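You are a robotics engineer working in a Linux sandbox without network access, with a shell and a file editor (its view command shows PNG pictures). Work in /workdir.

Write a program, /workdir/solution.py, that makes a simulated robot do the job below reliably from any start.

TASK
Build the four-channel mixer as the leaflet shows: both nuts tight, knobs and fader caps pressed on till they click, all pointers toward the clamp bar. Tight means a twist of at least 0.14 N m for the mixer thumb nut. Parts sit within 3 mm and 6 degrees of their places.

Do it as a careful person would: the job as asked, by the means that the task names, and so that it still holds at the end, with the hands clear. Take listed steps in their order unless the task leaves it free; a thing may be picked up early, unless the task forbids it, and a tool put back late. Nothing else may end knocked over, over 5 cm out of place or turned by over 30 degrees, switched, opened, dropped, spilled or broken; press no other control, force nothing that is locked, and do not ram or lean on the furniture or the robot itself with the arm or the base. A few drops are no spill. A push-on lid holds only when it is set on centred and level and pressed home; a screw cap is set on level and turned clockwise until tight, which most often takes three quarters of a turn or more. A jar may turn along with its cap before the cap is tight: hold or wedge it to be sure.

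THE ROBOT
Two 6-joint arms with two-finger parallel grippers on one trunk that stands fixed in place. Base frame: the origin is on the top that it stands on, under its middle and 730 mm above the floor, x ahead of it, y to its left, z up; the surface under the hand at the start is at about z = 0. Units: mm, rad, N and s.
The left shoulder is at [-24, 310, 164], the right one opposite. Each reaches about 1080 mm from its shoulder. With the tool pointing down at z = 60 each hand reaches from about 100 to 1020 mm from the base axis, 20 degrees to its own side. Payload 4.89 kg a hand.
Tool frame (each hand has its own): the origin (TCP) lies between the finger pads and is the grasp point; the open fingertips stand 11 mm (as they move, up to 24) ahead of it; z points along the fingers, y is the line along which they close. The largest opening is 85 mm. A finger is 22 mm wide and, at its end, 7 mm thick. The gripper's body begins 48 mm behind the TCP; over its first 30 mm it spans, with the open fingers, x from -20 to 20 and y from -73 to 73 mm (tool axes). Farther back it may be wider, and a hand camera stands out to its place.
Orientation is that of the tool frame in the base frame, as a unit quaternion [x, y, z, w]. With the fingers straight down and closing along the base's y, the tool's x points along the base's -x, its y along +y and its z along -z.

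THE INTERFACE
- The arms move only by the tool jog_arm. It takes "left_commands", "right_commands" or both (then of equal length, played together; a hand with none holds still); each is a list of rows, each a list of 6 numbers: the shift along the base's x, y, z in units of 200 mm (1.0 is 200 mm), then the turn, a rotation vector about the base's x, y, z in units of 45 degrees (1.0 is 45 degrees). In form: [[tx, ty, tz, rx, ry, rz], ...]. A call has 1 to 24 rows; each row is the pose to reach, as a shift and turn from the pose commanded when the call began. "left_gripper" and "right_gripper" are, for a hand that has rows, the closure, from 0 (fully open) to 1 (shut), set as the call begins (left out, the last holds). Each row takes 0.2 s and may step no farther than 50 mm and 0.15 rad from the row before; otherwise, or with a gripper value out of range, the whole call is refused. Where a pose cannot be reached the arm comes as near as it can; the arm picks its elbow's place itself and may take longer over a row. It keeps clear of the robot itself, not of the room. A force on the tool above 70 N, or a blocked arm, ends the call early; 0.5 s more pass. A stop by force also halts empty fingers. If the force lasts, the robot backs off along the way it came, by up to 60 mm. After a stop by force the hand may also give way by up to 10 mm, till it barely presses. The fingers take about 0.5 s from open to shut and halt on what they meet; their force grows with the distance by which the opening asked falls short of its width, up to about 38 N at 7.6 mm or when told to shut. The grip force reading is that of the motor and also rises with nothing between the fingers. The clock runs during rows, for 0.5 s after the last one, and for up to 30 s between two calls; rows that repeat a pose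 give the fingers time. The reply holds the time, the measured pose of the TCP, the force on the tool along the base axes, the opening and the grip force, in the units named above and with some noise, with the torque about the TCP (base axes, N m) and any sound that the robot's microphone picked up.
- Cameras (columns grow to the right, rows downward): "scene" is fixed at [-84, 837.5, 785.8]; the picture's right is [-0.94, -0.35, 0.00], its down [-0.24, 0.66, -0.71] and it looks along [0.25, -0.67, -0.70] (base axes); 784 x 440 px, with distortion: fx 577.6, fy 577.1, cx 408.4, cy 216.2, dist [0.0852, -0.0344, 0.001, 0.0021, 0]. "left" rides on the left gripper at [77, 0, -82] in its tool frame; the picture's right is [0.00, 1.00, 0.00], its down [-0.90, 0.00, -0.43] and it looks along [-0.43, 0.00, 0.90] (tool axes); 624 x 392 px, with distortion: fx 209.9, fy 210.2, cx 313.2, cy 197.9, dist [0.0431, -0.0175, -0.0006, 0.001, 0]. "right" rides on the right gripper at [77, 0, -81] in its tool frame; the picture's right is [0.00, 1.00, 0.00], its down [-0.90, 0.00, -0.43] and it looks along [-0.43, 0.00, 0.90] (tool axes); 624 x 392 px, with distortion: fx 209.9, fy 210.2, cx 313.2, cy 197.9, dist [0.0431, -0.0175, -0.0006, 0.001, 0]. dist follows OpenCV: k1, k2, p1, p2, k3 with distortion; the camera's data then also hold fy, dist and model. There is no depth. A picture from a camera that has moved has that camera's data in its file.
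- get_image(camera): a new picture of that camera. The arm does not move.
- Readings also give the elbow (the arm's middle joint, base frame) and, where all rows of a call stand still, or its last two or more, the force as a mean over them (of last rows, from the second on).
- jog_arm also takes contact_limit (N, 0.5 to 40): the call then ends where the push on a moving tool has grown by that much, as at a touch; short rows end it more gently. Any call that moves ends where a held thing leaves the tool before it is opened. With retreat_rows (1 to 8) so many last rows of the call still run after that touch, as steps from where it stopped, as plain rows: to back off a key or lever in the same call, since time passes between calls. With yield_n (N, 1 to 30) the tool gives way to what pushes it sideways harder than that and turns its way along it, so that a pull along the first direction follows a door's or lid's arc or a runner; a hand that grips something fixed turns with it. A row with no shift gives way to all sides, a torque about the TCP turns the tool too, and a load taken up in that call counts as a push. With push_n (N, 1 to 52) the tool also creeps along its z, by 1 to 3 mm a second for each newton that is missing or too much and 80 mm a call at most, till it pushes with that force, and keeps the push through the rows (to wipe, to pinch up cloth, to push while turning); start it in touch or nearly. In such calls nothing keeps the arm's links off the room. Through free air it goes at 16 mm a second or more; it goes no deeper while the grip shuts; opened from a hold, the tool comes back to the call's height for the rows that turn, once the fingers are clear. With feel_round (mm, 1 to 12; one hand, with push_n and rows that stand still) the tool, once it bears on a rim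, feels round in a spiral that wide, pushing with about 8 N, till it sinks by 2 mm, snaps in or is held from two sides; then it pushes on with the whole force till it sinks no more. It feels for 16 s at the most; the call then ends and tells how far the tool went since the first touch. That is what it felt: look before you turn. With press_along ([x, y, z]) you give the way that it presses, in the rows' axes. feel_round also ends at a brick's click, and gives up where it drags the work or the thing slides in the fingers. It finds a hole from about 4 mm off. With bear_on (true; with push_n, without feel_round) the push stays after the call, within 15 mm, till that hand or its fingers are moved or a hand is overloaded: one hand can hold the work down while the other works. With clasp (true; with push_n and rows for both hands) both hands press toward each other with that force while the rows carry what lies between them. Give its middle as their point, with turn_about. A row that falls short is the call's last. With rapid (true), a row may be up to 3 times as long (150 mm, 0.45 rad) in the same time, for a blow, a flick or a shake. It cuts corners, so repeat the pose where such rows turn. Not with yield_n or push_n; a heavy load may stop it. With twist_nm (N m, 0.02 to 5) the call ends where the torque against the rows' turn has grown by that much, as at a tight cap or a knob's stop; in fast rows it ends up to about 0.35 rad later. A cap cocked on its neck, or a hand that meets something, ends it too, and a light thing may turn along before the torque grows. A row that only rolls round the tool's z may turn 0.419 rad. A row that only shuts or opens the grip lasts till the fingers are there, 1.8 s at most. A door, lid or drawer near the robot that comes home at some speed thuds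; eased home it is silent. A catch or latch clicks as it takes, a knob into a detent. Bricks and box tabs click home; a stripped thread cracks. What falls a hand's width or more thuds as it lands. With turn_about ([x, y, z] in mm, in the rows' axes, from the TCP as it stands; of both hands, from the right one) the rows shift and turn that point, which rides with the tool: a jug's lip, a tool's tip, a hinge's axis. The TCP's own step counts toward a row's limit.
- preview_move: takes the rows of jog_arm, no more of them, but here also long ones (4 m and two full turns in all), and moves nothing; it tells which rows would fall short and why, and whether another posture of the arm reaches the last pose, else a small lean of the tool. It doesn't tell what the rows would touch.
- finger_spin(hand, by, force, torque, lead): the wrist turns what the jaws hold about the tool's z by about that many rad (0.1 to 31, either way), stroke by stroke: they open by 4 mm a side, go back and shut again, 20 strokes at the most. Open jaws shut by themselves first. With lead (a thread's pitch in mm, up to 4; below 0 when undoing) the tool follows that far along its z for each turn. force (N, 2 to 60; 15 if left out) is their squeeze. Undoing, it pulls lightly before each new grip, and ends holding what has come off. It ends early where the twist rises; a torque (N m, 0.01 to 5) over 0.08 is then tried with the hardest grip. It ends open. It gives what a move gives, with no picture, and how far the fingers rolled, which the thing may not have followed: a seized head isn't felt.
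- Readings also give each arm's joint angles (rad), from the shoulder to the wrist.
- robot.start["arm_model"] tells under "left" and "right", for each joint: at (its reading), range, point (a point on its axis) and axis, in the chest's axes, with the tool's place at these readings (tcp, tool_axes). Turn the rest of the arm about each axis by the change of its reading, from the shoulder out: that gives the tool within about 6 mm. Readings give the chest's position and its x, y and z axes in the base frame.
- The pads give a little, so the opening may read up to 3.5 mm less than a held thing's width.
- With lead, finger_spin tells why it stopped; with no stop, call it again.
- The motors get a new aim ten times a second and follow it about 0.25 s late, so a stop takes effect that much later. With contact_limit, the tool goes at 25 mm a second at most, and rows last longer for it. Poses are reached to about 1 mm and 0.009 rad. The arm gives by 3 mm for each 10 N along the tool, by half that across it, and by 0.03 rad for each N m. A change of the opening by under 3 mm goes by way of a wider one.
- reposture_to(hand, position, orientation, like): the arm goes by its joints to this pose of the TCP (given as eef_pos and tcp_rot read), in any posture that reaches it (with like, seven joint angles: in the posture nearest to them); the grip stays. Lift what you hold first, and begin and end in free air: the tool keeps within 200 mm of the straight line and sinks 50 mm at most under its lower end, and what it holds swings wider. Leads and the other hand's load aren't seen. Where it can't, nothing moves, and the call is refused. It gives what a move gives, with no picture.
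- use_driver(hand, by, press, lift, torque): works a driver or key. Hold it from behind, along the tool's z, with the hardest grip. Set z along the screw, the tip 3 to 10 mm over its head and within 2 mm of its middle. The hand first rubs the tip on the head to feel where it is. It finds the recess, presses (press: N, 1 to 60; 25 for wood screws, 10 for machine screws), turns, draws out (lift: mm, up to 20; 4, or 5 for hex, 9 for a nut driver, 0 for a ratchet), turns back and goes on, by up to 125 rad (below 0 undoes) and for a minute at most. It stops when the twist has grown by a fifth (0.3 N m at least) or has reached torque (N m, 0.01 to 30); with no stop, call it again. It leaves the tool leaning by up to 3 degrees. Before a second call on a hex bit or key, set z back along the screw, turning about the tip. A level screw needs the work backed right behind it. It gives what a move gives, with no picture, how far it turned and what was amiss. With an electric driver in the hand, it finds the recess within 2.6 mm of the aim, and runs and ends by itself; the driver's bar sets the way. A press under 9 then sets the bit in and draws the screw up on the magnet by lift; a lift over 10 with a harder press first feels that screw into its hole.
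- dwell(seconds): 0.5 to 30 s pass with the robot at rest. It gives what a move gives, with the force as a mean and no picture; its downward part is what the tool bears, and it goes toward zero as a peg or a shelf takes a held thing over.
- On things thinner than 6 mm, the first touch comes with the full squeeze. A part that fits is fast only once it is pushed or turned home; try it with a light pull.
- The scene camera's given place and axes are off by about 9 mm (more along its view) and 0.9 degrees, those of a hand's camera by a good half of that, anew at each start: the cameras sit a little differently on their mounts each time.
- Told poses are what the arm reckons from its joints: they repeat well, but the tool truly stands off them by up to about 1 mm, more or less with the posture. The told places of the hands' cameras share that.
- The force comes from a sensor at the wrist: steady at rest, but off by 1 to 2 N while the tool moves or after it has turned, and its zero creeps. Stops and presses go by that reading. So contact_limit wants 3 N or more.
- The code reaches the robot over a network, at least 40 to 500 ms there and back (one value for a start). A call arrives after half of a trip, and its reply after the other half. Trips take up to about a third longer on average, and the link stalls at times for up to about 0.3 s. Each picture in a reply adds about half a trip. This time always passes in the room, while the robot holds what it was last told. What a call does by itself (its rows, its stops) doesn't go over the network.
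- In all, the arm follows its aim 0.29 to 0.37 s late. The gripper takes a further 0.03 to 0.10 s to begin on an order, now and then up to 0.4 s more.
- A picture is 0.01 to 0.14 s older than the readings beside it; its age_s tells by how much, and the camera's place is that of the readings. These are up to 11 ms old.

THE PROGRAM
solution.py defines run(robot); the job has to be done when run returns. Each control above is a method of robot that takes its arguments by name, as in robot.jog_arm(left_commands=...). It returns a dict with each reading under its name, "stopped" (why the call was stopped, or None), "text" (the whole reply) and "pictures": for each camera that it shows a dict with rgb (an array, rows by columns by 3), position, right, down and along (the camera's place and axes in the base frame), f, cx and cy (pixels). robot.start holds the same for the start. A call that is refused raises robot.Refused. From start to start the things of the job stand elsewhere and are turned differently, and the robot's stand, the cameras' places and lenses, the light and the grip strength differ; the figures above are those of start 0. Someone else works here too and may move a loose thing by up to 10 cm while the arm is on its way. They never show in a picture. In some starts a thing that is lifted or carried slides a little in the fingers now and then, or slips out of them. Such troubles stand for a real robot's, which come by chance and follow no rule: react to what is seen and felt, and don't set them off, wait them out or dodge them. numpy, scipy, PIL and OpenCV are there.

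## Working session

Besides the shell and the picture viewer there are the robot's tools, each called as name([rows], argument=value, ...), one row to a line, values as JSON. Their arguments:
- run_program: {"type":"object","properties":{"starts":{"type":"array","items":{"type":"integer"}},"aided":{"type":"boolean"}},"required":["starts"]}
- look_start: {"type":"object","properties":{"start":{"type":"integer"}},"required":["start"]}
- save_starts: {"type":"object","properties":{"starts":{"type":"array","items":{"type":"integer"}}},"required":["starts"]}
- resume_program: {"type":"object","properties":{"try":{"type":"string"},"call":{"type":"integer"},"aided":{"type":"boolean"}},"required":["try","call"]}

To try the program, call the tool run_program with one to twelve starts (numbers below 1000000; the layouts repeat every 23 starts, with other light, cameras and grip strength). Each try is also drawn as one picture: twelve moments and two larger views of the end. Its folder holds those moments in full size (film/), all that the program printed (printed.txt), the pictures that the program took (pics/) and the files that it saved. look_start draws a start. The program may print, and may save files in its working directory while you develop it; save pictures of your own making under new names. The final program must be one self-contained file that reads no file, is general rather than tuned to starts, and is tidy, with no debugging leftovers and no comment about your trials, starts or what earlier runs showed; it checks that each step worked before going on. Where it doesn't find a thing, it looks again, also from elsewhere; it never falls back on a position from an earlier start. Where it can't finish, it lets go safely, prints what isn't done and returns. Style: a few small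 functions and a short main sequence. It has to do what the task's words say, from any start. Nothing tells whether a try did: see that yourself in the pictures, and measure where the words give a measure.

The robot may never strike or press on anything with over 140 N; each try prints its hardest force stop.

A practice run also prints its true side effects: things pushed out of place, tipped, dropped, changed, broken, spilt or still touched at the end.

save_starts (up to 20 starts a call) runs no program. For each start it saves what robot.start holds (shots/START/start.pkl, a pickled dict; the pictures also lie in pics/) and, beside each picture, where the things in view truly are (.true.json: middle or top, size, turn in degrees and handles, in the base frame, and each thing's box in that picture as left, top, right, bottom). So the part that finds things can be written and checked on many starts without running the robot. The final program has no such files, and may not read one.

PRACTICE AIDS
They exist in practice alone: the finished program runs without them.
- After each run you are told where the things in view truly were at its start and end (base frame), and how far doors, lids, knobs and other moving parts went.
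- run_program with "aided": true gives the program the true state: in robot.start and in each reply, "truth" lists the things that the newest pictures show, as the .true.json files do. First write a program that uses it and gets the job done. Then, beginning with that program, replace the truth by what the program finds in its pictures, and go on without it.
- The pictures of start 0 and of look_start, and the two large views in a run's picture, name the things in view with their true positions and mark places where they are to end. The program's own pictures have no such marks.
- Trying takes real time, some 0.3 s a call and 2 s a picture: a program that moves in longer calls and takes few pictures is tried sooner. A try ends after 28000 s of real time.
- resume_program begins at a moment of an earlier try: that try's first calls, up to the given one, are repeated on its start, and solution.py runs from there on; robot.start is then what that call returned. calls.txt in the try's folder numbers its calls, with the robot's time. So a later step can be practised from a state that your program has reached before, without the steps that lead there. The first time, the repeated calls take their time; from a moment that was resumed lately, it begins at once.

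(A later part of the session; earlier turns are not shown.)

```bash
cd /workdir && cat src/70_motion.py src/75_plan.py
```

```text
# ---------------------------------------------------------------- moving an arm

class Stuck(Exception):
    """The job can't go on."""


def tool(x, y, z, yaw=0.0, lean_x=0.0, lean_y=0.0):
    """A tool pose; at no yaw and no lean the fingers point down, with the camera on the robot's side."""
    return shift(x, y, z) @ turn(lean_x, lean_y) @ turn(z=yaw) @ DOWN


def above(pose, height):
    return shift(z=height) @ pose


class Arm:
    """One arm. While the other one works it waits at its home."""

    def __init__(self, robot, side, scene):
        self.robot, self.side, self.scene, self.other = robot, side, scene, None
        self.foot = np.add(robot.start["arm_model"][side]["point"][0], robot.start["chest position"])
        self.mount, self.clicked = np.eye(4), False
        self.load = self.hold = self.grip = None  # the kind of part in the hand, its pose in the tool frame, and how it was taken
        self.home = self.aim = View(robot.start["pictures"][side], side, self.mount, 85).tool
        self.bias = at(self.aim) - robot.start[f"{side}_eef_pos"]
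        self.read(robot.start)

    def read(self, reply):
        self.pose = shift(*reply[f"{self.side}_eef_pos"] + self.bias)
        self.pose[:3, :3] = Rotation.from_quat(reply[f"{self.side}_tcp_rot"]).as_matrix()
        self.gap, self.text = reply[f"{self.side}_finger_gap"], reply["text"]
        self.clicked |= any(line.startswith("heard") and ("snap" in line or "click" in line) for line in self.text.splitlines())
        if self.load and self.gap < self.grip.width - 4:
            self.load = None

    def look(self):
        view = View(self.robot.get_image(camera=self.side)["pictures"][self.side], self.side, self.mount, self.gap)
        self.aim = self.pose = view.tool
        return view

    def play(self, poses, gap=None, **options):
        """Takes the tool through the poses, a row each; tells whether it got to the end."""
        if gap is not None:
            options[f"{self.side}_gripper"] = 1 - gap / 85
        for first in range(0, len(poses), 24):
            rows = np.array(poses[first:first + 24])
            options[f"{self.side}_commands"] = np.c_[(at(rows) - at(self.aim)) / 200, rotvec(rows @ inv(self.aim)) / (pi / 4)].tolist()
            reply = self.robot.jog_arm(**options)
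            self.read(reply)
            stopped = reply["stopped"] or "out of reach" in self.text
            self.aim = self.pose if stopped or "push_n" in options else rows[-1]
            if stopped:
                return False
        return True

    def stay(self, rows=1, gap=None, **options):
        return self.play([self.aim] * rows, gap, **options)

    def coordinates(self, pose):
        """The arguments of tool() for a pose, with the yaw that the wrist can reach without unwinding."""
        x, y, _ = at(pose) - HAND * pose[:3, 2] - self.foot
        middle = np.arctan2(y, x) + np.sign(self.foot[1]) * np.arcsin(min(1, WRIST_OFFSET / np.hypot(x, y)))
        return (*at(pose), middle + wrap(heading(pose @ DOWN) - middle), *tilt(pose @ DOWN)[:2])

    def slide(self, goal, gap=None, **options):
        """Goes straight to a pose nearby."""
        return self.play([tool(*point) for point in between(self.coordinates(self.aim), self.coordinates(goal), 20, 0.1)], gap, **options)

    def balls(self, poses, gap):
        near, far, spare = posture(self.foot, poses)
        return near, far, carried(poses, hand_balls(gap)), spare

    def margin(self, poses, gap, solids, load=False):
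        """For each tool pose: the room to spare round the fingers, the load, the hand and the arm."""
        near, far, hand, spare = self.balls(poses, gap)
        links, tips = np.concatenate([near[:, 6:], far], 1), finger_points(gap)
        if load:
            tips = np.r_[tips, carried(self.hold[None], self.load.balls)[0]]
        tips, other = carried(poses, tips), np.concatenate(self.other.balls(self.other.home[None], 50)[:3], 1)
        coarse = [spare, room_around(hand, solids) - 4, room_around(links, solids) - 8,
                  room_between(np.concatenate([hand, tips[:, 1:40:5]], 1), near) - 28, room_between(np.concatenate([links, hand], 1), other) - 32]
        return np.minimum(room_around(tips, solids) - 1.2, 2 * np.min(coarse, 0))

    def route(self, goal, gap):
        """The legs of a short, free way to the goal, or None. Near its ends it may be as narrow as they are."""
        solids, gaps = self.scene.solids(), {round(self.gap), round(gap)}

        def margin(points):
            return np.min([self.margin(np.array([tool(*point) for point in points]), width, solids, self.load) for width in gaps], 0)

        def exits(here):
            firsts = [[], [self.coordinates(tool(*here) @ shift(z=-70))]] + [[(*here[:2], z, *here[3:])] for z in (105, 135, 165, 230) if z > here[2] + 5]
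            seconds = [(x, y, z, here[3], 0, 0) for x, y, z in ((320, here[1], 200), (320, 0.6 * here[1], 130), (300, 0, 200))]
            return [[here, *first] for first in firsts] + [[here, *first, second] for first in firsts[:3] for second in seconds]

        @lru_cache(None)
        def free(a, b):
            points = between(a, b, 12, 0.08)
            away = norm((points[:, None] - ends) * (1, 1, 0, 60, 150, 150), axis=2)
            return (margin(points) >= np.minimum(12, (narrowest + 0.1 * away).min(1))).all()

        def length(corners):
            steps = np.diff(corners, axis=0)
            return np.maximum(norm(steps[:, :3], axis=1), 200 * norm(steps[:, 3:], axis=1)).sum() + 60 * len(corners)

        ends = [self.coordinates(self.aim), self.coordinates(goal)]
        narrowest = margin(ends) - 2
        for corners in sorted((out + back[::-1] for out in exits(ends[0]) for back in exits(ends[1])), key=length):
            legs = list(zip(corners, corners[1:]))
            if narrowest[1] > -4 and all(free(*leg) for leg in legs[-1:] + legs):
                return legs

    def go(self, goal, gap=None):
        """Goes to the goal round whatever is in the way; tells whether it got there."""
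        if norm(at(self.other.aim) - at(self.other.home)) > 8 and not self.other.go(self.other.home, 0):
            raise Stuck(f"the {self.other.side} arm can't make way")
        for _ in range(3):
            legs, pace = self.route(goal, self.gap if gap is None else gap), (45, 0.14) if self.load else (55, 0.33)
            if not legs:
                break
            if self.play([tool(*point) for a, b in legs for point in (*between(a, b, *pace), b)], gap, rapid=not self.load):
                return True
            if not self.load or "left the tool" not in self.text:
                break
        return False

    def settle_at(self, home):
        if not self.go(home, 0):
            raise Stuck(f"the {self.side} arm can't get out of the way")
        self.home = home


def between(a, b, step, swing):
    """Even steps from one set of tool coordinates to another."""
    change = np.subtract(b, a)
    count = int(max(norm(change[:3]) / step, (abs(change[3]) + norm(change[4:])) / swing)) + 1
    return np.linspace(a, b, count + 1)[1:]


# ---------------------------------------------------------------- planning

HOVER = 36  # height over a grip from which the hand looks and comes down
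Grip = namedtuple("Grip", "cost arm pose width opening")  # pose: the tool in the part's frame
Move = namedtuple("Move", "grip place station")  # to a place in the case's frame, or else to a free spot, as the part lying there


def awkwardness(arm, poses, gap, solids):
    """A cost for working at each tool pose, coming from above; infinite where there is no room."""
    margins = arm.margin(np.concatenate([above(poses, height) for height in (0, HOVER / 2, HOVER)]), gap, solids).reshape(3, -1)
    cost = np.arccos(np.minimum(-poses[:, 2, 2], 1)) - 0.3 * np.minimum(margins.min(0), 3) - 0.04 * np.minimum(margins[2], 25)
    return np.where(margins.min(0) > 0, cost + 0.004 * np.maximum(norm(at(poses) - arm.foot, axis=1), 550), np.inf)


def finger_places(kind, pose, solids, straight):
    """Cost, tool pose in the part's frame, width and opening of the best place for the fingers at each handle and lean."""
    offsets = np.array([(0, 0)] if straight else list(product((0, 3, -3, 6, -6), (0, 2, -1.5, -3, -4.5))))
    leans = [(0, 0)] if straight else product(np.arange(-12, 12) * pi / 12, (0, 0.15, -0.15, 0.3, -0.3))
    for handle, (lean, skew) in product(kind.handles, leans):
        depth = handle.depth + abs(skew) * handle.width / 2 - tip_reach(handle.width)
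        nominal = handle.frame @ turn(y=lean) @ turn(x=skew) @ DOWN @ shift(z=depth)
        if (straight and handle.cost) or (pose @ nominal)[2, 2] > -0.45:
            continue
        tools, options = np.array([nominal @ shift(aside, 0, deeper) for aside, deeper in offsets]), []
        firm = offsets[:, 1] >= 6 * abs(skew) - handle.spare
        for extra, penalty in ((12, 0), (6, 0.4)):
            opened, shut = finger_points(handle.width + extra), finger_points(handle.width)
            room = room_around(carried(pose @ tools, np.r_[opened, shut]), solids) - 1.3
            own = room_around(carried(tools, np.r_[opened, hand_balls(handle.width)]), [(np.eye(4), kind.shape.solids)]) - 1
            overhang = np.clip(kind.shape.corners[:, 2].min() - apply(tools, shut[:, :3])[..., 2].min(1), 0, 5)
            cost = handle.cost + penalty + 5 * abs(skew) + 0.05 * abs(offsets[:, 0]) + 0.25 * abs(offsets[:, 1]) + 0.25 * overhang
            options += [(cost[i] - 0.3 * min(room[i], 3), cost[i], tools[i], handle.width, handle.width + extra) for i in np.flatnonzero(firm & (room > 0) & (own > 0))]
        if options:
            yield min(options, key=lambda option: option[0])[1:]


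def grips(cell, part, pose, straight):
    """The ways for either arm to take a part that lies at this pose, the best first; if straight, only those fit for building."""
    found, solids = [], cell.scene.solids(part)
    for cost, place, width, opening in finger_places(part.kind, pose, cell.scene.solids(part, at(pose)), straight):
        both = np.array([place, place @ turn(z=pi)])
        for arm in cell.arms:
            for grip, extra in zip(both, awkwardness(arm, pose @ both, opening, solids)):
                if extra < np.inf:
                    found.append(Grip(cost + extra + effort(arm, arm.aim, pose @ grip) + cell.distrust(pose @ grip), arm, grip, width, opening))
    return sorted(found, key=lambda grip: grip.cost)


def effort(arm, start, goal):
    change = np.subtract(arm.coordinates(goal), arm.coordinates(start))
    return 0.0008 * norm(change[:3]) + 0.12 * norm(change[3:])


def direct_move(cell, part, pose, step):
    """The best move that takes a part from this pose right to its place, or None."""
    options, solids = [], cell.scene.solids(part)
    for grip in grips(cell, part, pose, True)[:12]:
        places = step.place @ part.kind.twins
        tools = above(cell.scene.case @ places @ grip.pose, part.kind.drop + 1.5)
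        for place, goal, cost in zip(places, tools, awkwardness(grip.arm, tools, grip.width + 6, solids)):
            if cost < np.inf:
                options.append((grip.cost + cost + effort(grip.arm, pose @ grip.pose, goal), Move(grip, place, None)))
    return min(options, key=lambda option: option[0])[1] if options else None


def stations(cell, part, grip, rest):
    """Free, level places where a part in this grip can be laid down in this way, the best first."""
    scene, kind, random = cell.scene, part.kind, np.random.default_rng(0)
    tools = rest.turns @ grip.pose
    turns = rest.turns[(tools[:, 2, 2] < -0.45) & (abs(tools[:, 2, 1]) < 0.35)]
    if not len(turns):
        return []
    poses = turns[random.integers(len(turns), size=1500)]
    poses[:, :3, 3] = apply(scene.bench, random.uniform((-170, -380, 0), (70, 380, 0), (len(poses), 3)))
    ground = scene.floor(at(poses))
    poses[:, 2, 3] = ground - apply(poses, kind.shape.corners)[..., 2].min(1)
    poses = poses[(np.ptp(scene.ground(kind, poses, 20), axis=1) < 1) & (ground < 10)]
    room = room_around(carried(poses, kind.balls), scene.things(part) + [(scene.case, CASE_HULL)] + TRUNK)
    poses, room = poses[room > 16][:80], room[room > 16][:80]
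    if not len(poses):
        return []
    cost = awkwardness(grip.arm, above(poses @ grip.pose, 5), grip.width + 12, scene.solids(part)) - 0.03 * room
    cost += [effort(grip.arm, part.pose @ grip.pose, pose @ grip.pose) + 0.002 * norm(at(pose) - at(scene.case)) for pose in poses]
    return [Part(kind, poses[i], rest) for i in np.argsort(cost) if cost[i] < np.inf]


def first_move(cell, part, pose, step, stops):
    """The first move of a way to the part's place on which it is laid down so many times, or None."""
    if not stops:
        return direct_move(cell, part, pose, step)
    for grip in grips(cell, part, pose, False)[:40]:
        for station in stations(cell, part, grip, part.kind.rests[stops - 1])[:3]:
            if first_move(cell, part, station.pose, step, stops - 1):
                return Move(grip, None, station)


def drag_move(cell, part):
    """A move that slides a part under the shut fingertips to where it can be gripped, or None."""
    scene, kind, solids = cell.scene, part.kind, cell.scene.solids(part)
    poses = np.array([shift(*reach * spin[:3, 0]) for reach in (30, 60) for spin in spins(12)]) @ part.pose
    room = [room_around(carried(above(part.pose + f * (poses - part.pose), 3), kind.balls), solids) for f in (0.25, 0.5, 0.75, 1)]
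    poses = poses[(np.min(room, 0) > 0.5) & (np.ptp(scene.ground(kind, poses, 18), axis=1) < 1)]
    top = np.r_[at(part.pose)[:2], apply(part.pose, kind.shape.corners)[:, 2].max()]
    tools = np.array([tool(0, 0, 0, yaw, *lean * spin[:2, 0]) for yaw in np.arange(8) * pi / 4 for spin in spins(8) for lean in (0, 0.25, 0.5)])
    for pose, tips in zip(tools, apply(tools, finger_points(0)[:, :3])):
        pose[:3, 3] = top - tips[tips[:, 2] < tips[:, 2].min() + 0.5].mean(0)
    options = []
    for pose in sorted(poses, key=lambda pose: -room_around(carried(pose[None], kind.balls), scene.things(part))[0])[:8]:
        for grip, arm in product(grips(cell, part, pose, False)[:1], cell.arms):
            costs = sum(awkwardness(arm, above(shift(*way) @ tools, 1), 0, solids) for way in (np.zeros(3), at(pose) - at(part.pose)))
            costs += [cell.distrust(pose) for pose in tools]
            options.append(Move(Grip(costs.min() + grip.cost, arm, inv(part.pose) @ tools[costs.argmin()], 0, 0), None, Part(kind, pose, part.rest)))
    return min((move for move in options if move.grip.cost < np.inf), key=lambda move: move.grip.cost, default=None)


def plan(cell, part, step):
    """A part goes right to its place if it can; else it is first stood up in the open, and before that laid there on its side."""
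    for stops in range(3 if part.pose[2, 2] < 0.8 else 2):
        if move := first_move(cell, part, part.pose, step, stops):
            return move
    return drag_move(cell, part)


def vantage(cell, point, direction):
    """An arm and a tool pose for a close view of a point, about from this direction; or None."""
    options, solids = [], cell.scene.solids()
    leans = [(0, 0)] + [0.45 * spin[:2, 0] for spin in spins(6)]
    ways = [(spin @ turn(y=slant))[:3, 2] for spin in spins(12) for slant in (0.45, 0.8)]
    for arm in cell.arms:
        poses, costs = [], []
        for yaw, lean in product(np.arange(-6, 6) * pi / 6, leans):
            pose = tool(0, 0, 0, yaw, *lean)
            camera = pose @ CAMERAS[arm.side]
            for way in ways:
                right, down, along = -way @ camera[:3, :3]
                if abs(right) < 0.7 * along and -0.5 * along < down < 0.03 * along:
                    poses.append(shift(*point + 180 * way - at(camera)) @ pose)
                    costs.append(4 * norm(way - direction) + effort(arm, arm.aim, poses[-1]))
        costs = np.where(arm.margin(np.array(poses), 0, solids) > 14, costs, np.inf)
        clear = (i for i in np.argsort(costs) if costs[i] < np.inf and not hidden(cell.scene.fixtures(), at(poses[i] @ CAMERAS[arm.side]), point[None])[0])
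        options += [(costs[i], arm, poses[i]) for i in islice(clear, 1)]
    return min(options, key=lambda option: option[0])[1:] if options else None
```

```bash
cd /workdir && cat src/80_work.py
```

```text
# ---------------------------------------------------------------- looking round

class Cell:
    """The robot's two arms and what they know."""

    def __init__(self, robot):
        self.scene, self.failures = Scene(), []
        self.arms = left, right = [Arm(robot, side, self.scene) for side in ("left", "right")]
        left.other, right.other = right, left

    def distrust(self, pose):
        """A cost for a grip like one that has failed."""
        return 1.5 * sum(close(pose, failed, 15, 0.2) for failed in self.failures)


def spot_case(scene, view):
    """The case's pose in a view, found by its row of coloured labels, or None."""
    sketch = scene.assembly(10)
    poses = np.array([shift(x, 0, FACE) @ turn(z=yaw) for x in range(200, 400, 3) for yaw in np.linspace(-0.3, 0.3, 13)])
    poses = np.array([shift(y=y) for y in range(-260, 260, 4)])[:, None] @ poses
    labels = view.pixels(apply(inv(view.pose) @ poses, np.array([block.centre for block in CASE_FRAME if block.colour])))
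    colours = sum(np.minimum(sample(likeness(view.logs, colour), labels[:, :, i]), 0.2) for i, colour in enumerate(CHANNELS))
    poses = poses.reshape(-1, 4, 4)[np.argsort(-colours.ravel())[:1000]]
    spread = np.array([4, 4, 6, 0, 0, 0.02])
    cases = [fit(sketch, climb(sketch, pose, [view], spread), [view], spread) for pose in poses[np.argsort(-rating(sketch, poses, [view]))[:5]]]
    case = max(cases, key=lambda pose: agreement(sketch, pose, [view])[0])
    return case if agreement(sketch, case, [view])[0] > 0.5 else None


def find_case(cell):
    """Draws the hands back from the wall, finds the case and sends the arms to either side of it."""
    scene, (left, right) = cell.scene, cell.arms
    for arm in cell.arms:
        arm.settle_at(tool(320, at(arm.aim)[1], 260))
    right.settle_at(tool(330, -430, 260))
    for y, yaw in ((0, 0), (-80, 0.5), (100, -0.5)):
        left.settle_at(tool(320, y, 240, yaw))
        if (case := spot_case(scene, left.look())) is not None:
            scene.case = shift(*at(case)[:2], FACE) @ turn(z=heading(case))
            scene.bench = above(scene.case, -FACE)
            return
    raise Stuck("the case isn't in sight")


def solve_mount(scene, views, sightings):
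    """The case's pose and the camera's mounting error that best fit these views of the case and of the shut finger pads."""
    rows = np.vstack([np.c_[np.eye(3)[:, :2], -view.told[:3, :3]] for view in views])
    x, y, *offset = np.linalg.lstsq(rows, np.concatenate([at(case) - [0, 0, FACE] for case in sightings]), rcond=None)[0]
    guess, shape = shift(x, y, FACE) @ turn(z=np.median([heading(case) for case in sightings])), scene.assembly()
    spread = [9, 9, 0.01, 0.001, 0.001, 0.1, 4, 4, 8, 0.01, 0.01, 0.01]
    terms = [(view, shape, lambda v, change: inv(v.told @ nudge(change[6:])) @ guess @ nudge(change)) for view in views]
    change = adjust(terms, spread, (6, 4, 3, 2, 2), np.r_[np.zeros(6), offset, np.zeros(3)])
    for view in map(copy, views):
        view.free = np.ones_like(view.free)
        terms.append((view, Shape(SHUT_PADS, 1), lambda v, change: inv(v.told @ nudge(change[6:])) @ v.tool))
    change = adjust(terms, spread, (3, 2, 2), change)
    return guess @ nudge(change), nudge(change[6:])


def calibrate(arm):
    """Finds how the camera truly sits on this hand, from views of the case from several sides."""
    scene, side, views, sightings = arm.scene, np.sign(arm.foot[1]), [], []
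    for x, y, z, yaw in ((0, 0, 170, 110), (0, 0, 170, -10), (0, 0, 170, -130), (37, 50, 120, 0), (0, 0, 150, -70), (10, 0, 150, 50)):
        if arm.go(shift(*at(scene.bench)) @ tool(x, side * y, z, side * radians(yaw)), 0):
            view = arm.look()
            if (case := spot_case(scene, view)) is not None:
                views.append(view)
                sightings.append(case)
        if len(views) >= 4:
            case, mount = solve_mount(scene, views, sightings)
            for view in views:
                view.correct(mount)
            if agreement(scene.assembly(), case, views)[0] > 0.65:
                scene.case, scene.bench, arm.mount = case, above(case, -FACE), mount
                return
    raise Stuck(f"the {arm.side} camera's views of the case don't agree")


def lookouts(arm, yaw=0.0):
    """Tool poses from which this arm's camera covers its side of the table."""
    middle = at(arm.scene.bench)[1]
    places = {"left": [(190, 110, 190, 0.26), (320, middle + 230, 200, 0.26), (340, middle + 410, 200, 0.17)],
              "right": [(430, middle - 70, 190, 0), (190, -130, 190, 0.26), (290, middle - 270, 190, 0.26),
                        (430, middle - 340, 190, 0), (330, middle - 490, 190, 0.17)]}
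    return [tool(min(x, 380) if yaw else x, y, z, yaw, 0, lean) for x, y, z, lean in places[arm.side]]


def survey(cell):
    """Calibrates both cameras, measures the board and finds the loose parts."""
    scene, views = cell.scene, []
    for arm in cell.arms:
        calibrate(arm)
        views += [arm.look() for pose in lookouts(arm) if arm.go(pose, 0)]
        arm.settle_at(tool(330, at(scene.bench)[1] + 400 * np.sign(arm.foot[1]), 250))
    scene.bench = fit(Shape([BOARD], 6), scene.bench, [view.among([(scene.case, CASE_HULL)]) for view in views], [2, 2, 0, 0, 0, 0.005])
    scene.search(views)


def find(cell, kind):
    """The loose parts of this kind, those on the case first. Looks for missing ones, from ever other sides while none is known."""
    scene, views, last = cell.scene, [], max(cell.arms, key=lambda arm: norm(at(arm.aim) - at(arm.home)))
    here = at(last.aim)
    for yaw in (0, 1.2, -1.2, 2.3):
        stops = [(last, tool(*here[:2], 170, last.coordinates(last.aim)[3] * (not yaw) + yaw))]
        for arm, pose in stops + sorted(((arm, pose) for arm in cell.arms for pose in lookouts(arm, yaw)), key=lambda stop: norm(at(stop[1]) - here)):
            if kind in scene.missing() and arm.go(pose, 0):
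                views.append(arm.look())
                scene.search(views[-1:], views[:-1], 0.4 if yaw else 0.48)
        if parts := [part for part in scene.loose if part.kind is kind]:
            return sorted(parts, key=lambda part: -part.score - part.pose[2, 2] - part.studied - 9 * (at(part.pose)[2] > FACE))
    raise Stuck(f"no loose {kind.name} is in sight")


def study(cell, part):
    """Looks at a part that isn't standing upright from the side that it leans to and from the opposite one."""
    leaning = unit(part.pose[:3, 2] * [1, 1, 0])
    for sense in (1, -1):
        arm, pose = vantage(cell, at(part.pose), unit(sense * leaning + [0, 0, 1])) or (None, None)
        if arm and arm.go(pose, 0) and not (part := cell.scene.review(arm.look(), part)):
            return
    part.studied = True


# ---------------------------------------------------------------- handling parts

def let_go(arm, extra=6):
    """Opens the fingers a little and lifts them clear."""
    arm.load = None
    arm.stay(2, min(85, arm.gap + extra))
    arm.slide(above(arm.aim, HOVER))


def come_down(cell, part, grip):
    """Looks at a part from just above and lowers the hand most of the way; gives the part as it is seen now, or None."""
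    arm, scene, planned = grip.arm, cell.scene, part.pose @ grip.pose
    if arm.go(above(planned, HOVER), grip.opening):
        if not (part := scene.review(arm.look(), part)):
            return None
        twins = part.pose @ part.kind.twins
        part.pose = twins[norm(rotvec(twins @ grip.pose @ inv(planned)), axis=1).argmin()]
        goal = part.pose @ grip.pose
        if not close(goal, planned, 5, 0.3):
            return None
        if arm.margin(goal[None], grip.opening, scene.solids(part))[0] > -1.2 and arm.slide(above(goal, 22)):
            return part
    cell.failures.append(planned)
    return None


def fetch(cell, part, grip):
    """Takes a part and lifts it, off the case gently; tells whether it is in the hand."""
    if not (part := come_down(cell, part, grip)):
        return False
    arm, goal = grip.arm, part.pose @ grip.pose
    gently = {"contact_limit": 4 + part.kind.radius / 8} if cell.scene.floor(at(part.pose)[None])[0] > 10 else {}
    if arm.slide(goal, contact_limit=8) and arm.stay(1, 0) and -3 < arm.gap - grip.width < 2.5:
        arm.load, arm.hold, arm.grip = part.kind, inv(grip.pose), grip
        if arm.slide(above(goal, HOVER), **gently) and arm.load:
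            cell.scene.loose.remove(part)
            return True
    arm.load = None
    cell.failures.append(goal)
    arm.stay(2, grip.opening)
    arm.slide(above(goal, HOVER))
    return False


def drag(cell, part, move):
    """Presses on a part with the shut fingertips and slides it into the open."""
    arm, way = move.grip.arm, at(move.station.pose) - at(part.pose)
    if part := come_down(cell, part, move.grip):
        cell.failures.append(part.pose @ move.grip.pose)
        arm.slide(above(arm.aim, -25), contact_limit=4)
        arm.play([shift(*way * f) @ arm.aim for f in np.r_[0, 0, np.linspace(0, 1, 10)]], push_n=8)
        arm.slide(above(arm.aim, HOVER + 10), 50)
        cell.scene.loose[cell.scene.loose.index(part)] = move.station
        cell.scene.review(arm.look(), move.station)


def measure_hold(arm, view):
    """Finds how the load sits in the fingers, where it may have slid or turned; tells whether the view shows it there."""
    kind, taken, options = arm.load, inv(arm.grip.pose), []
    spin, slip = 0.3 if kind in KNOBS.values() else 0.015, 3.5 + kind.radius / 20
    for hold, spread, handicap in ((taken, [1.5, 0.5, 0, 0, 0, spin], 0), (taken, [slip, 0.5, 0, 0, 0, spin], 0.02),
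                                   (arm.hold, [slip, 0.5, 4, 0, 0, spin], 0.05), (arm.hold, [slip, 0.5, 4, spin / 5, min(0.25, 8 / kind.radius), spin], 0.08)):
        pose = fit(kind.shape, climb(kind.sketch, view.tool @ hold, [view], np.array(spread), view.tool), [view], spread, view.tool)
        options.append((agreement(kind.shape, pose, [view])[0] - handicap, pose))
    score, pose = max(options, key=lambda option: option[0])
    if score < LIKELY:
        return False
    arm.hold = inv(view.tool) @ pose
    askew = np.arctan2(arm.hold[1, 1], arm.hold[1, 0]) % (pi / 4) - pi / 8
    if kind in KNOBS.values() and abs(askew) < 0.17:  # two of a knob's eight flats lie against the pads
        arm.hold = arm.hold @ turn(z=askew)
    return True


def set_down(cell, arm, station=None):
    """Lays the load down at a free spot."""
    held = Part(arm.load, arm.aim @ arm.hold)
    spare = (part for rest in held.kind.rests[:2] for part in stations(cell, held, arm.grip, rest)[:3])
    for part in chain([station] if station else [], spare):
        arrived = arm.go(above(part.pose @ arm.grip.pose, 20))
        if not arm.load:
            return
        if arrived:
            measure_hold(arm, arm.look())
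            goal = above(part.pose @ inv(arm.hold), 20)
            if close(goal, arm.aim, 4, 0.1) or not arm.go(goal):
                goal = arm.aim
            part.pose = above(goal @ arm.hold, at(part.pose)[2] - at(goal @ arm.hold)[2])
            arm.slide(above(part.pose @ inv(arm.hold), -1.5), contact_limit=4)
            let_go(arm, 12)
            cell.scene.loose.append(part)
            return
    raise Stuck(f"there is no room to lay the {held.kind.name} down")


def line_up(cell, arm, place):
    """Brings the load over its place, seeing both in one picture; gives the tool pose that seats it, or None."""
    scene, kind = cell.scene, arm.load
    for _ in range(4):
        if not arm.go(above(scene.case @ place @ inv(arm.hold), kind.rise)) or not arm.load:
            return None
        view = arm.look()
        if not measure_hold(arm, view) or not scene.follow_case(view, [(view.tool @ arm.hold, kind.shape.solids)]):
            return None
        goal = scene.case @ place @ inv(arm.hold)
        if goal[2, 2] > (-0.998 if kind is NUT else -0.95) or arm.margin(above(goal, kind.drop + 2)[None], arm.gap, scene.solids())[0] < -1:
            return None
        if close(above(goal, kind.rise), arm.aim, 3, 0.08):
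            return goal if arm.slide(above(goal, kind.rise - 5)) else None


def height(arm, goal):
    return at(arm.pose)[2] - at(goal)[2]


def lower(arm, goal, slack):
    """Lowers the load till it bears, and if need be eases or feels it in; tells whether it is within slack of its seat."""
    arm.aim, arm.clicked = arm.pose, False
    arm.play([above(goal, height(arm, goal) - 2), above(goal, -1)], contact_limit=4)
    for feeling in ({}, {"feel_round": 3}):
        if arm.load and not arm.clicked and height(arm, goal) > slack:
            arm.stay(5, push_n=9, **feeling)
    return arm.clicked or (arm.load and height(arm, goal) < slack)


def lay_in(arm, goal):
    return lower(arm, goal, arm.load.drop + 2.5)


def press_on(arm, goal):
    """Presses the load on till it clicks; if it slides in the fingers instead, presses on its top with their shut tips."""
    if lower(arm, goal, 5) and not arm.clicked:
        arm.stay(4, push_n=20)
        if not arm.clicked:
            let_go(arm)
            arm.slide(above(goal, 22), 0)
            arm.slide(goal, contact_limit=4)
            arm.stay(5, push_n=30)
    return arm.clicked


def free_yaws(arm, pose):
    """The range of yaws round a pose through which the open hand can turn."""
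    x, y, z, yaw = arm.coordinates(pose)[:4]
    yaws = yaw + np.arange(-56, 57) * 0.1
    blocked = arm.margin(np.array([tool(x, y, z, angle) for angle in yaws]), 31, arm.scene.solids()) < 1.5
    return yaws[:56][blocked[:56]].max(initial=yaws[0]) + 0.2, yaws[57:][blocked[57:]].min(initial=yaws[-1]) - 0.2


def screw_on(arm, goal):
    """Starts a nut on its stud, runs it down in long strokes with a grip so light that it slips at the end, and tightens it."""
    lower(arm, goal, 0)
    if not arm.load or height(arm, goal) > 5.8:
        return False
    start, stud, (low, high) = arm.aim, at(arm.pose @ arm.hold)[:2], free_yaws(arm, above(goal, 2))
    turned = np.clip(arm.coordinates(start)[3] - low, 0, 2.5)
    arm.play([shift(*stud) @ turn(z=-angle) @ shift(*-stud) @ start for angle in np.arange(0, turned + 0.01, 0.14)], push_n=5)
    arm.load, seat = None, at(goal @ arm.hold @ arm.grip.pose)[2]
    arm.stay(2, 31)
    arm.aim, level = arm.pose, seat + 3
    for _ in range(int(np.ceil((THREAD - turned) / (high - low)))):
        back = [tool(*stud, level, angle) for angle in np.linspace(arm.coordinates(arm.aim)[3], high, 15)]
        sunk = max(level - PITCH * (high - low) / (2 * pi), seat - 1)
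        forth, level = [tool(*stud, *point) for point in np.linspace((level, high), (sunk, low), 15)], sunk
        if not arm.play([arm.aim] + back, 31) or not arm.play(forth[:1] + forth, 19):
            break
        if arm.gap < 20.3:
            return False
    for _ in range(12):
        arm.read(arm.robot.finger_spin(hand=arm.side, by=4, force=35, torque=0.24, lead=PITCH))
        arm.aim = arm.pose
        if "rose to the torque" in arm.text:
            return True
    return False


def sits_right(scene, step, view):
    """Whether a view shows the part all the way down in its place and pointing the right way."""
    place, kind = scene.case @ step.place, step.kind
    views = [view.among([(scene.case, CASE_FRAME[:3])] + scene.things(near=at(place)))]
    spread = np.array([0.3, 0.3, 2, 0, 0, kind.level[5] * (kind is not NUT)])
    pose = fit(kind.shape, climb(kind.sketch, place, views, spread), views, spread)
    sunk = max(0, at(place)[2] - at(pose)[2])
    return agreement(kind.shape, pose, views)[0] > LIKELY and close(above(pose, sunk), place, 3, radians(6))


def build_in(cell, step, move):
    """Puts the load in its place and lets go; tells whether it has clicked, come tight or, if it only lies there, is seen to."""
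    arm, scene, kind = move.grip.arm, cell.scene, step.kind
    seat = screw_on if kind is NUT else lay_in if kind.long else press_on
    for _ in range(3):
        if (goal := line_up(cell, arm, move.place)) is None:
            return False
        seated = seat(arm, goal)
        if seated or not arm.load:
            let_go(arm)
            view = arm.look()
            scene.follow_case(view, [(scene.case @ step.place, kind.shape.solids)])
            if kind.long:
                return sits_right(scene, step, view)
            if seated and not sits_right(scene, step, view):
                print(f"A {kind.name} is fast, but doesn't look right.")
            return seated
        arm.slide(above(goal, kind.rise))
    return False


def do_step(cell, step):
    """Brings one part to its place, by way of free spots if it lies badly."""
    for _ in range(16):
        parts = find(cell, step.kind)
        if parts[0].pose[2, 2] < 0.98 and not parts[0].studied:
            study(cell, parts[0])
            continue
        part, move = next(((part, move) for part in parts if (move := plan(cell, part, step))), (None, None))
        if not move:
            raise Stuck(f"no hand can get at the {step.kind.name}")
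        if not move.grip.width:
            drag(cell, part, move)
        elif fetch(cell, part, move.grip) and not move.station and build_in(cell, step, move):
            cell.scene.built.append(step)
            return
        if move.grip.arm.load:
            set_down(cell, move.grip.arm, move.station)
    raise Stuck(f"the {step.kind.name} won't go to its place")


def withdraw(cell):
    """Lays down what a hand still holds and takes the hands away from the work."""
    for arm in cell.arms:
        with suppress(Stuck, arm.robot.Refused):
            if arm.load:
                arm.slide(above(arm.aim, -at(arm.aim)[2]), contact_limit=4)
                let_go(arm, 12)
            if norm(at(arm.aim) - at(arm.home)) > 8:
                arm.go(arm.home)


def run(robot):
    cell = Cell(robot)
    try:
        find_case(cell)
        survey(cell)
        for step in STEPS:
            do_step(cell, step)
        print("The mixer is built.")
    except (Stuck, robot.Refused) as trouble:
        print(f"Stopped: {trouble}. Not done: {', '.join(step.kind.name for step in STEPS[len(cell.scene.built):])}.")
    withdraw(cell)
```

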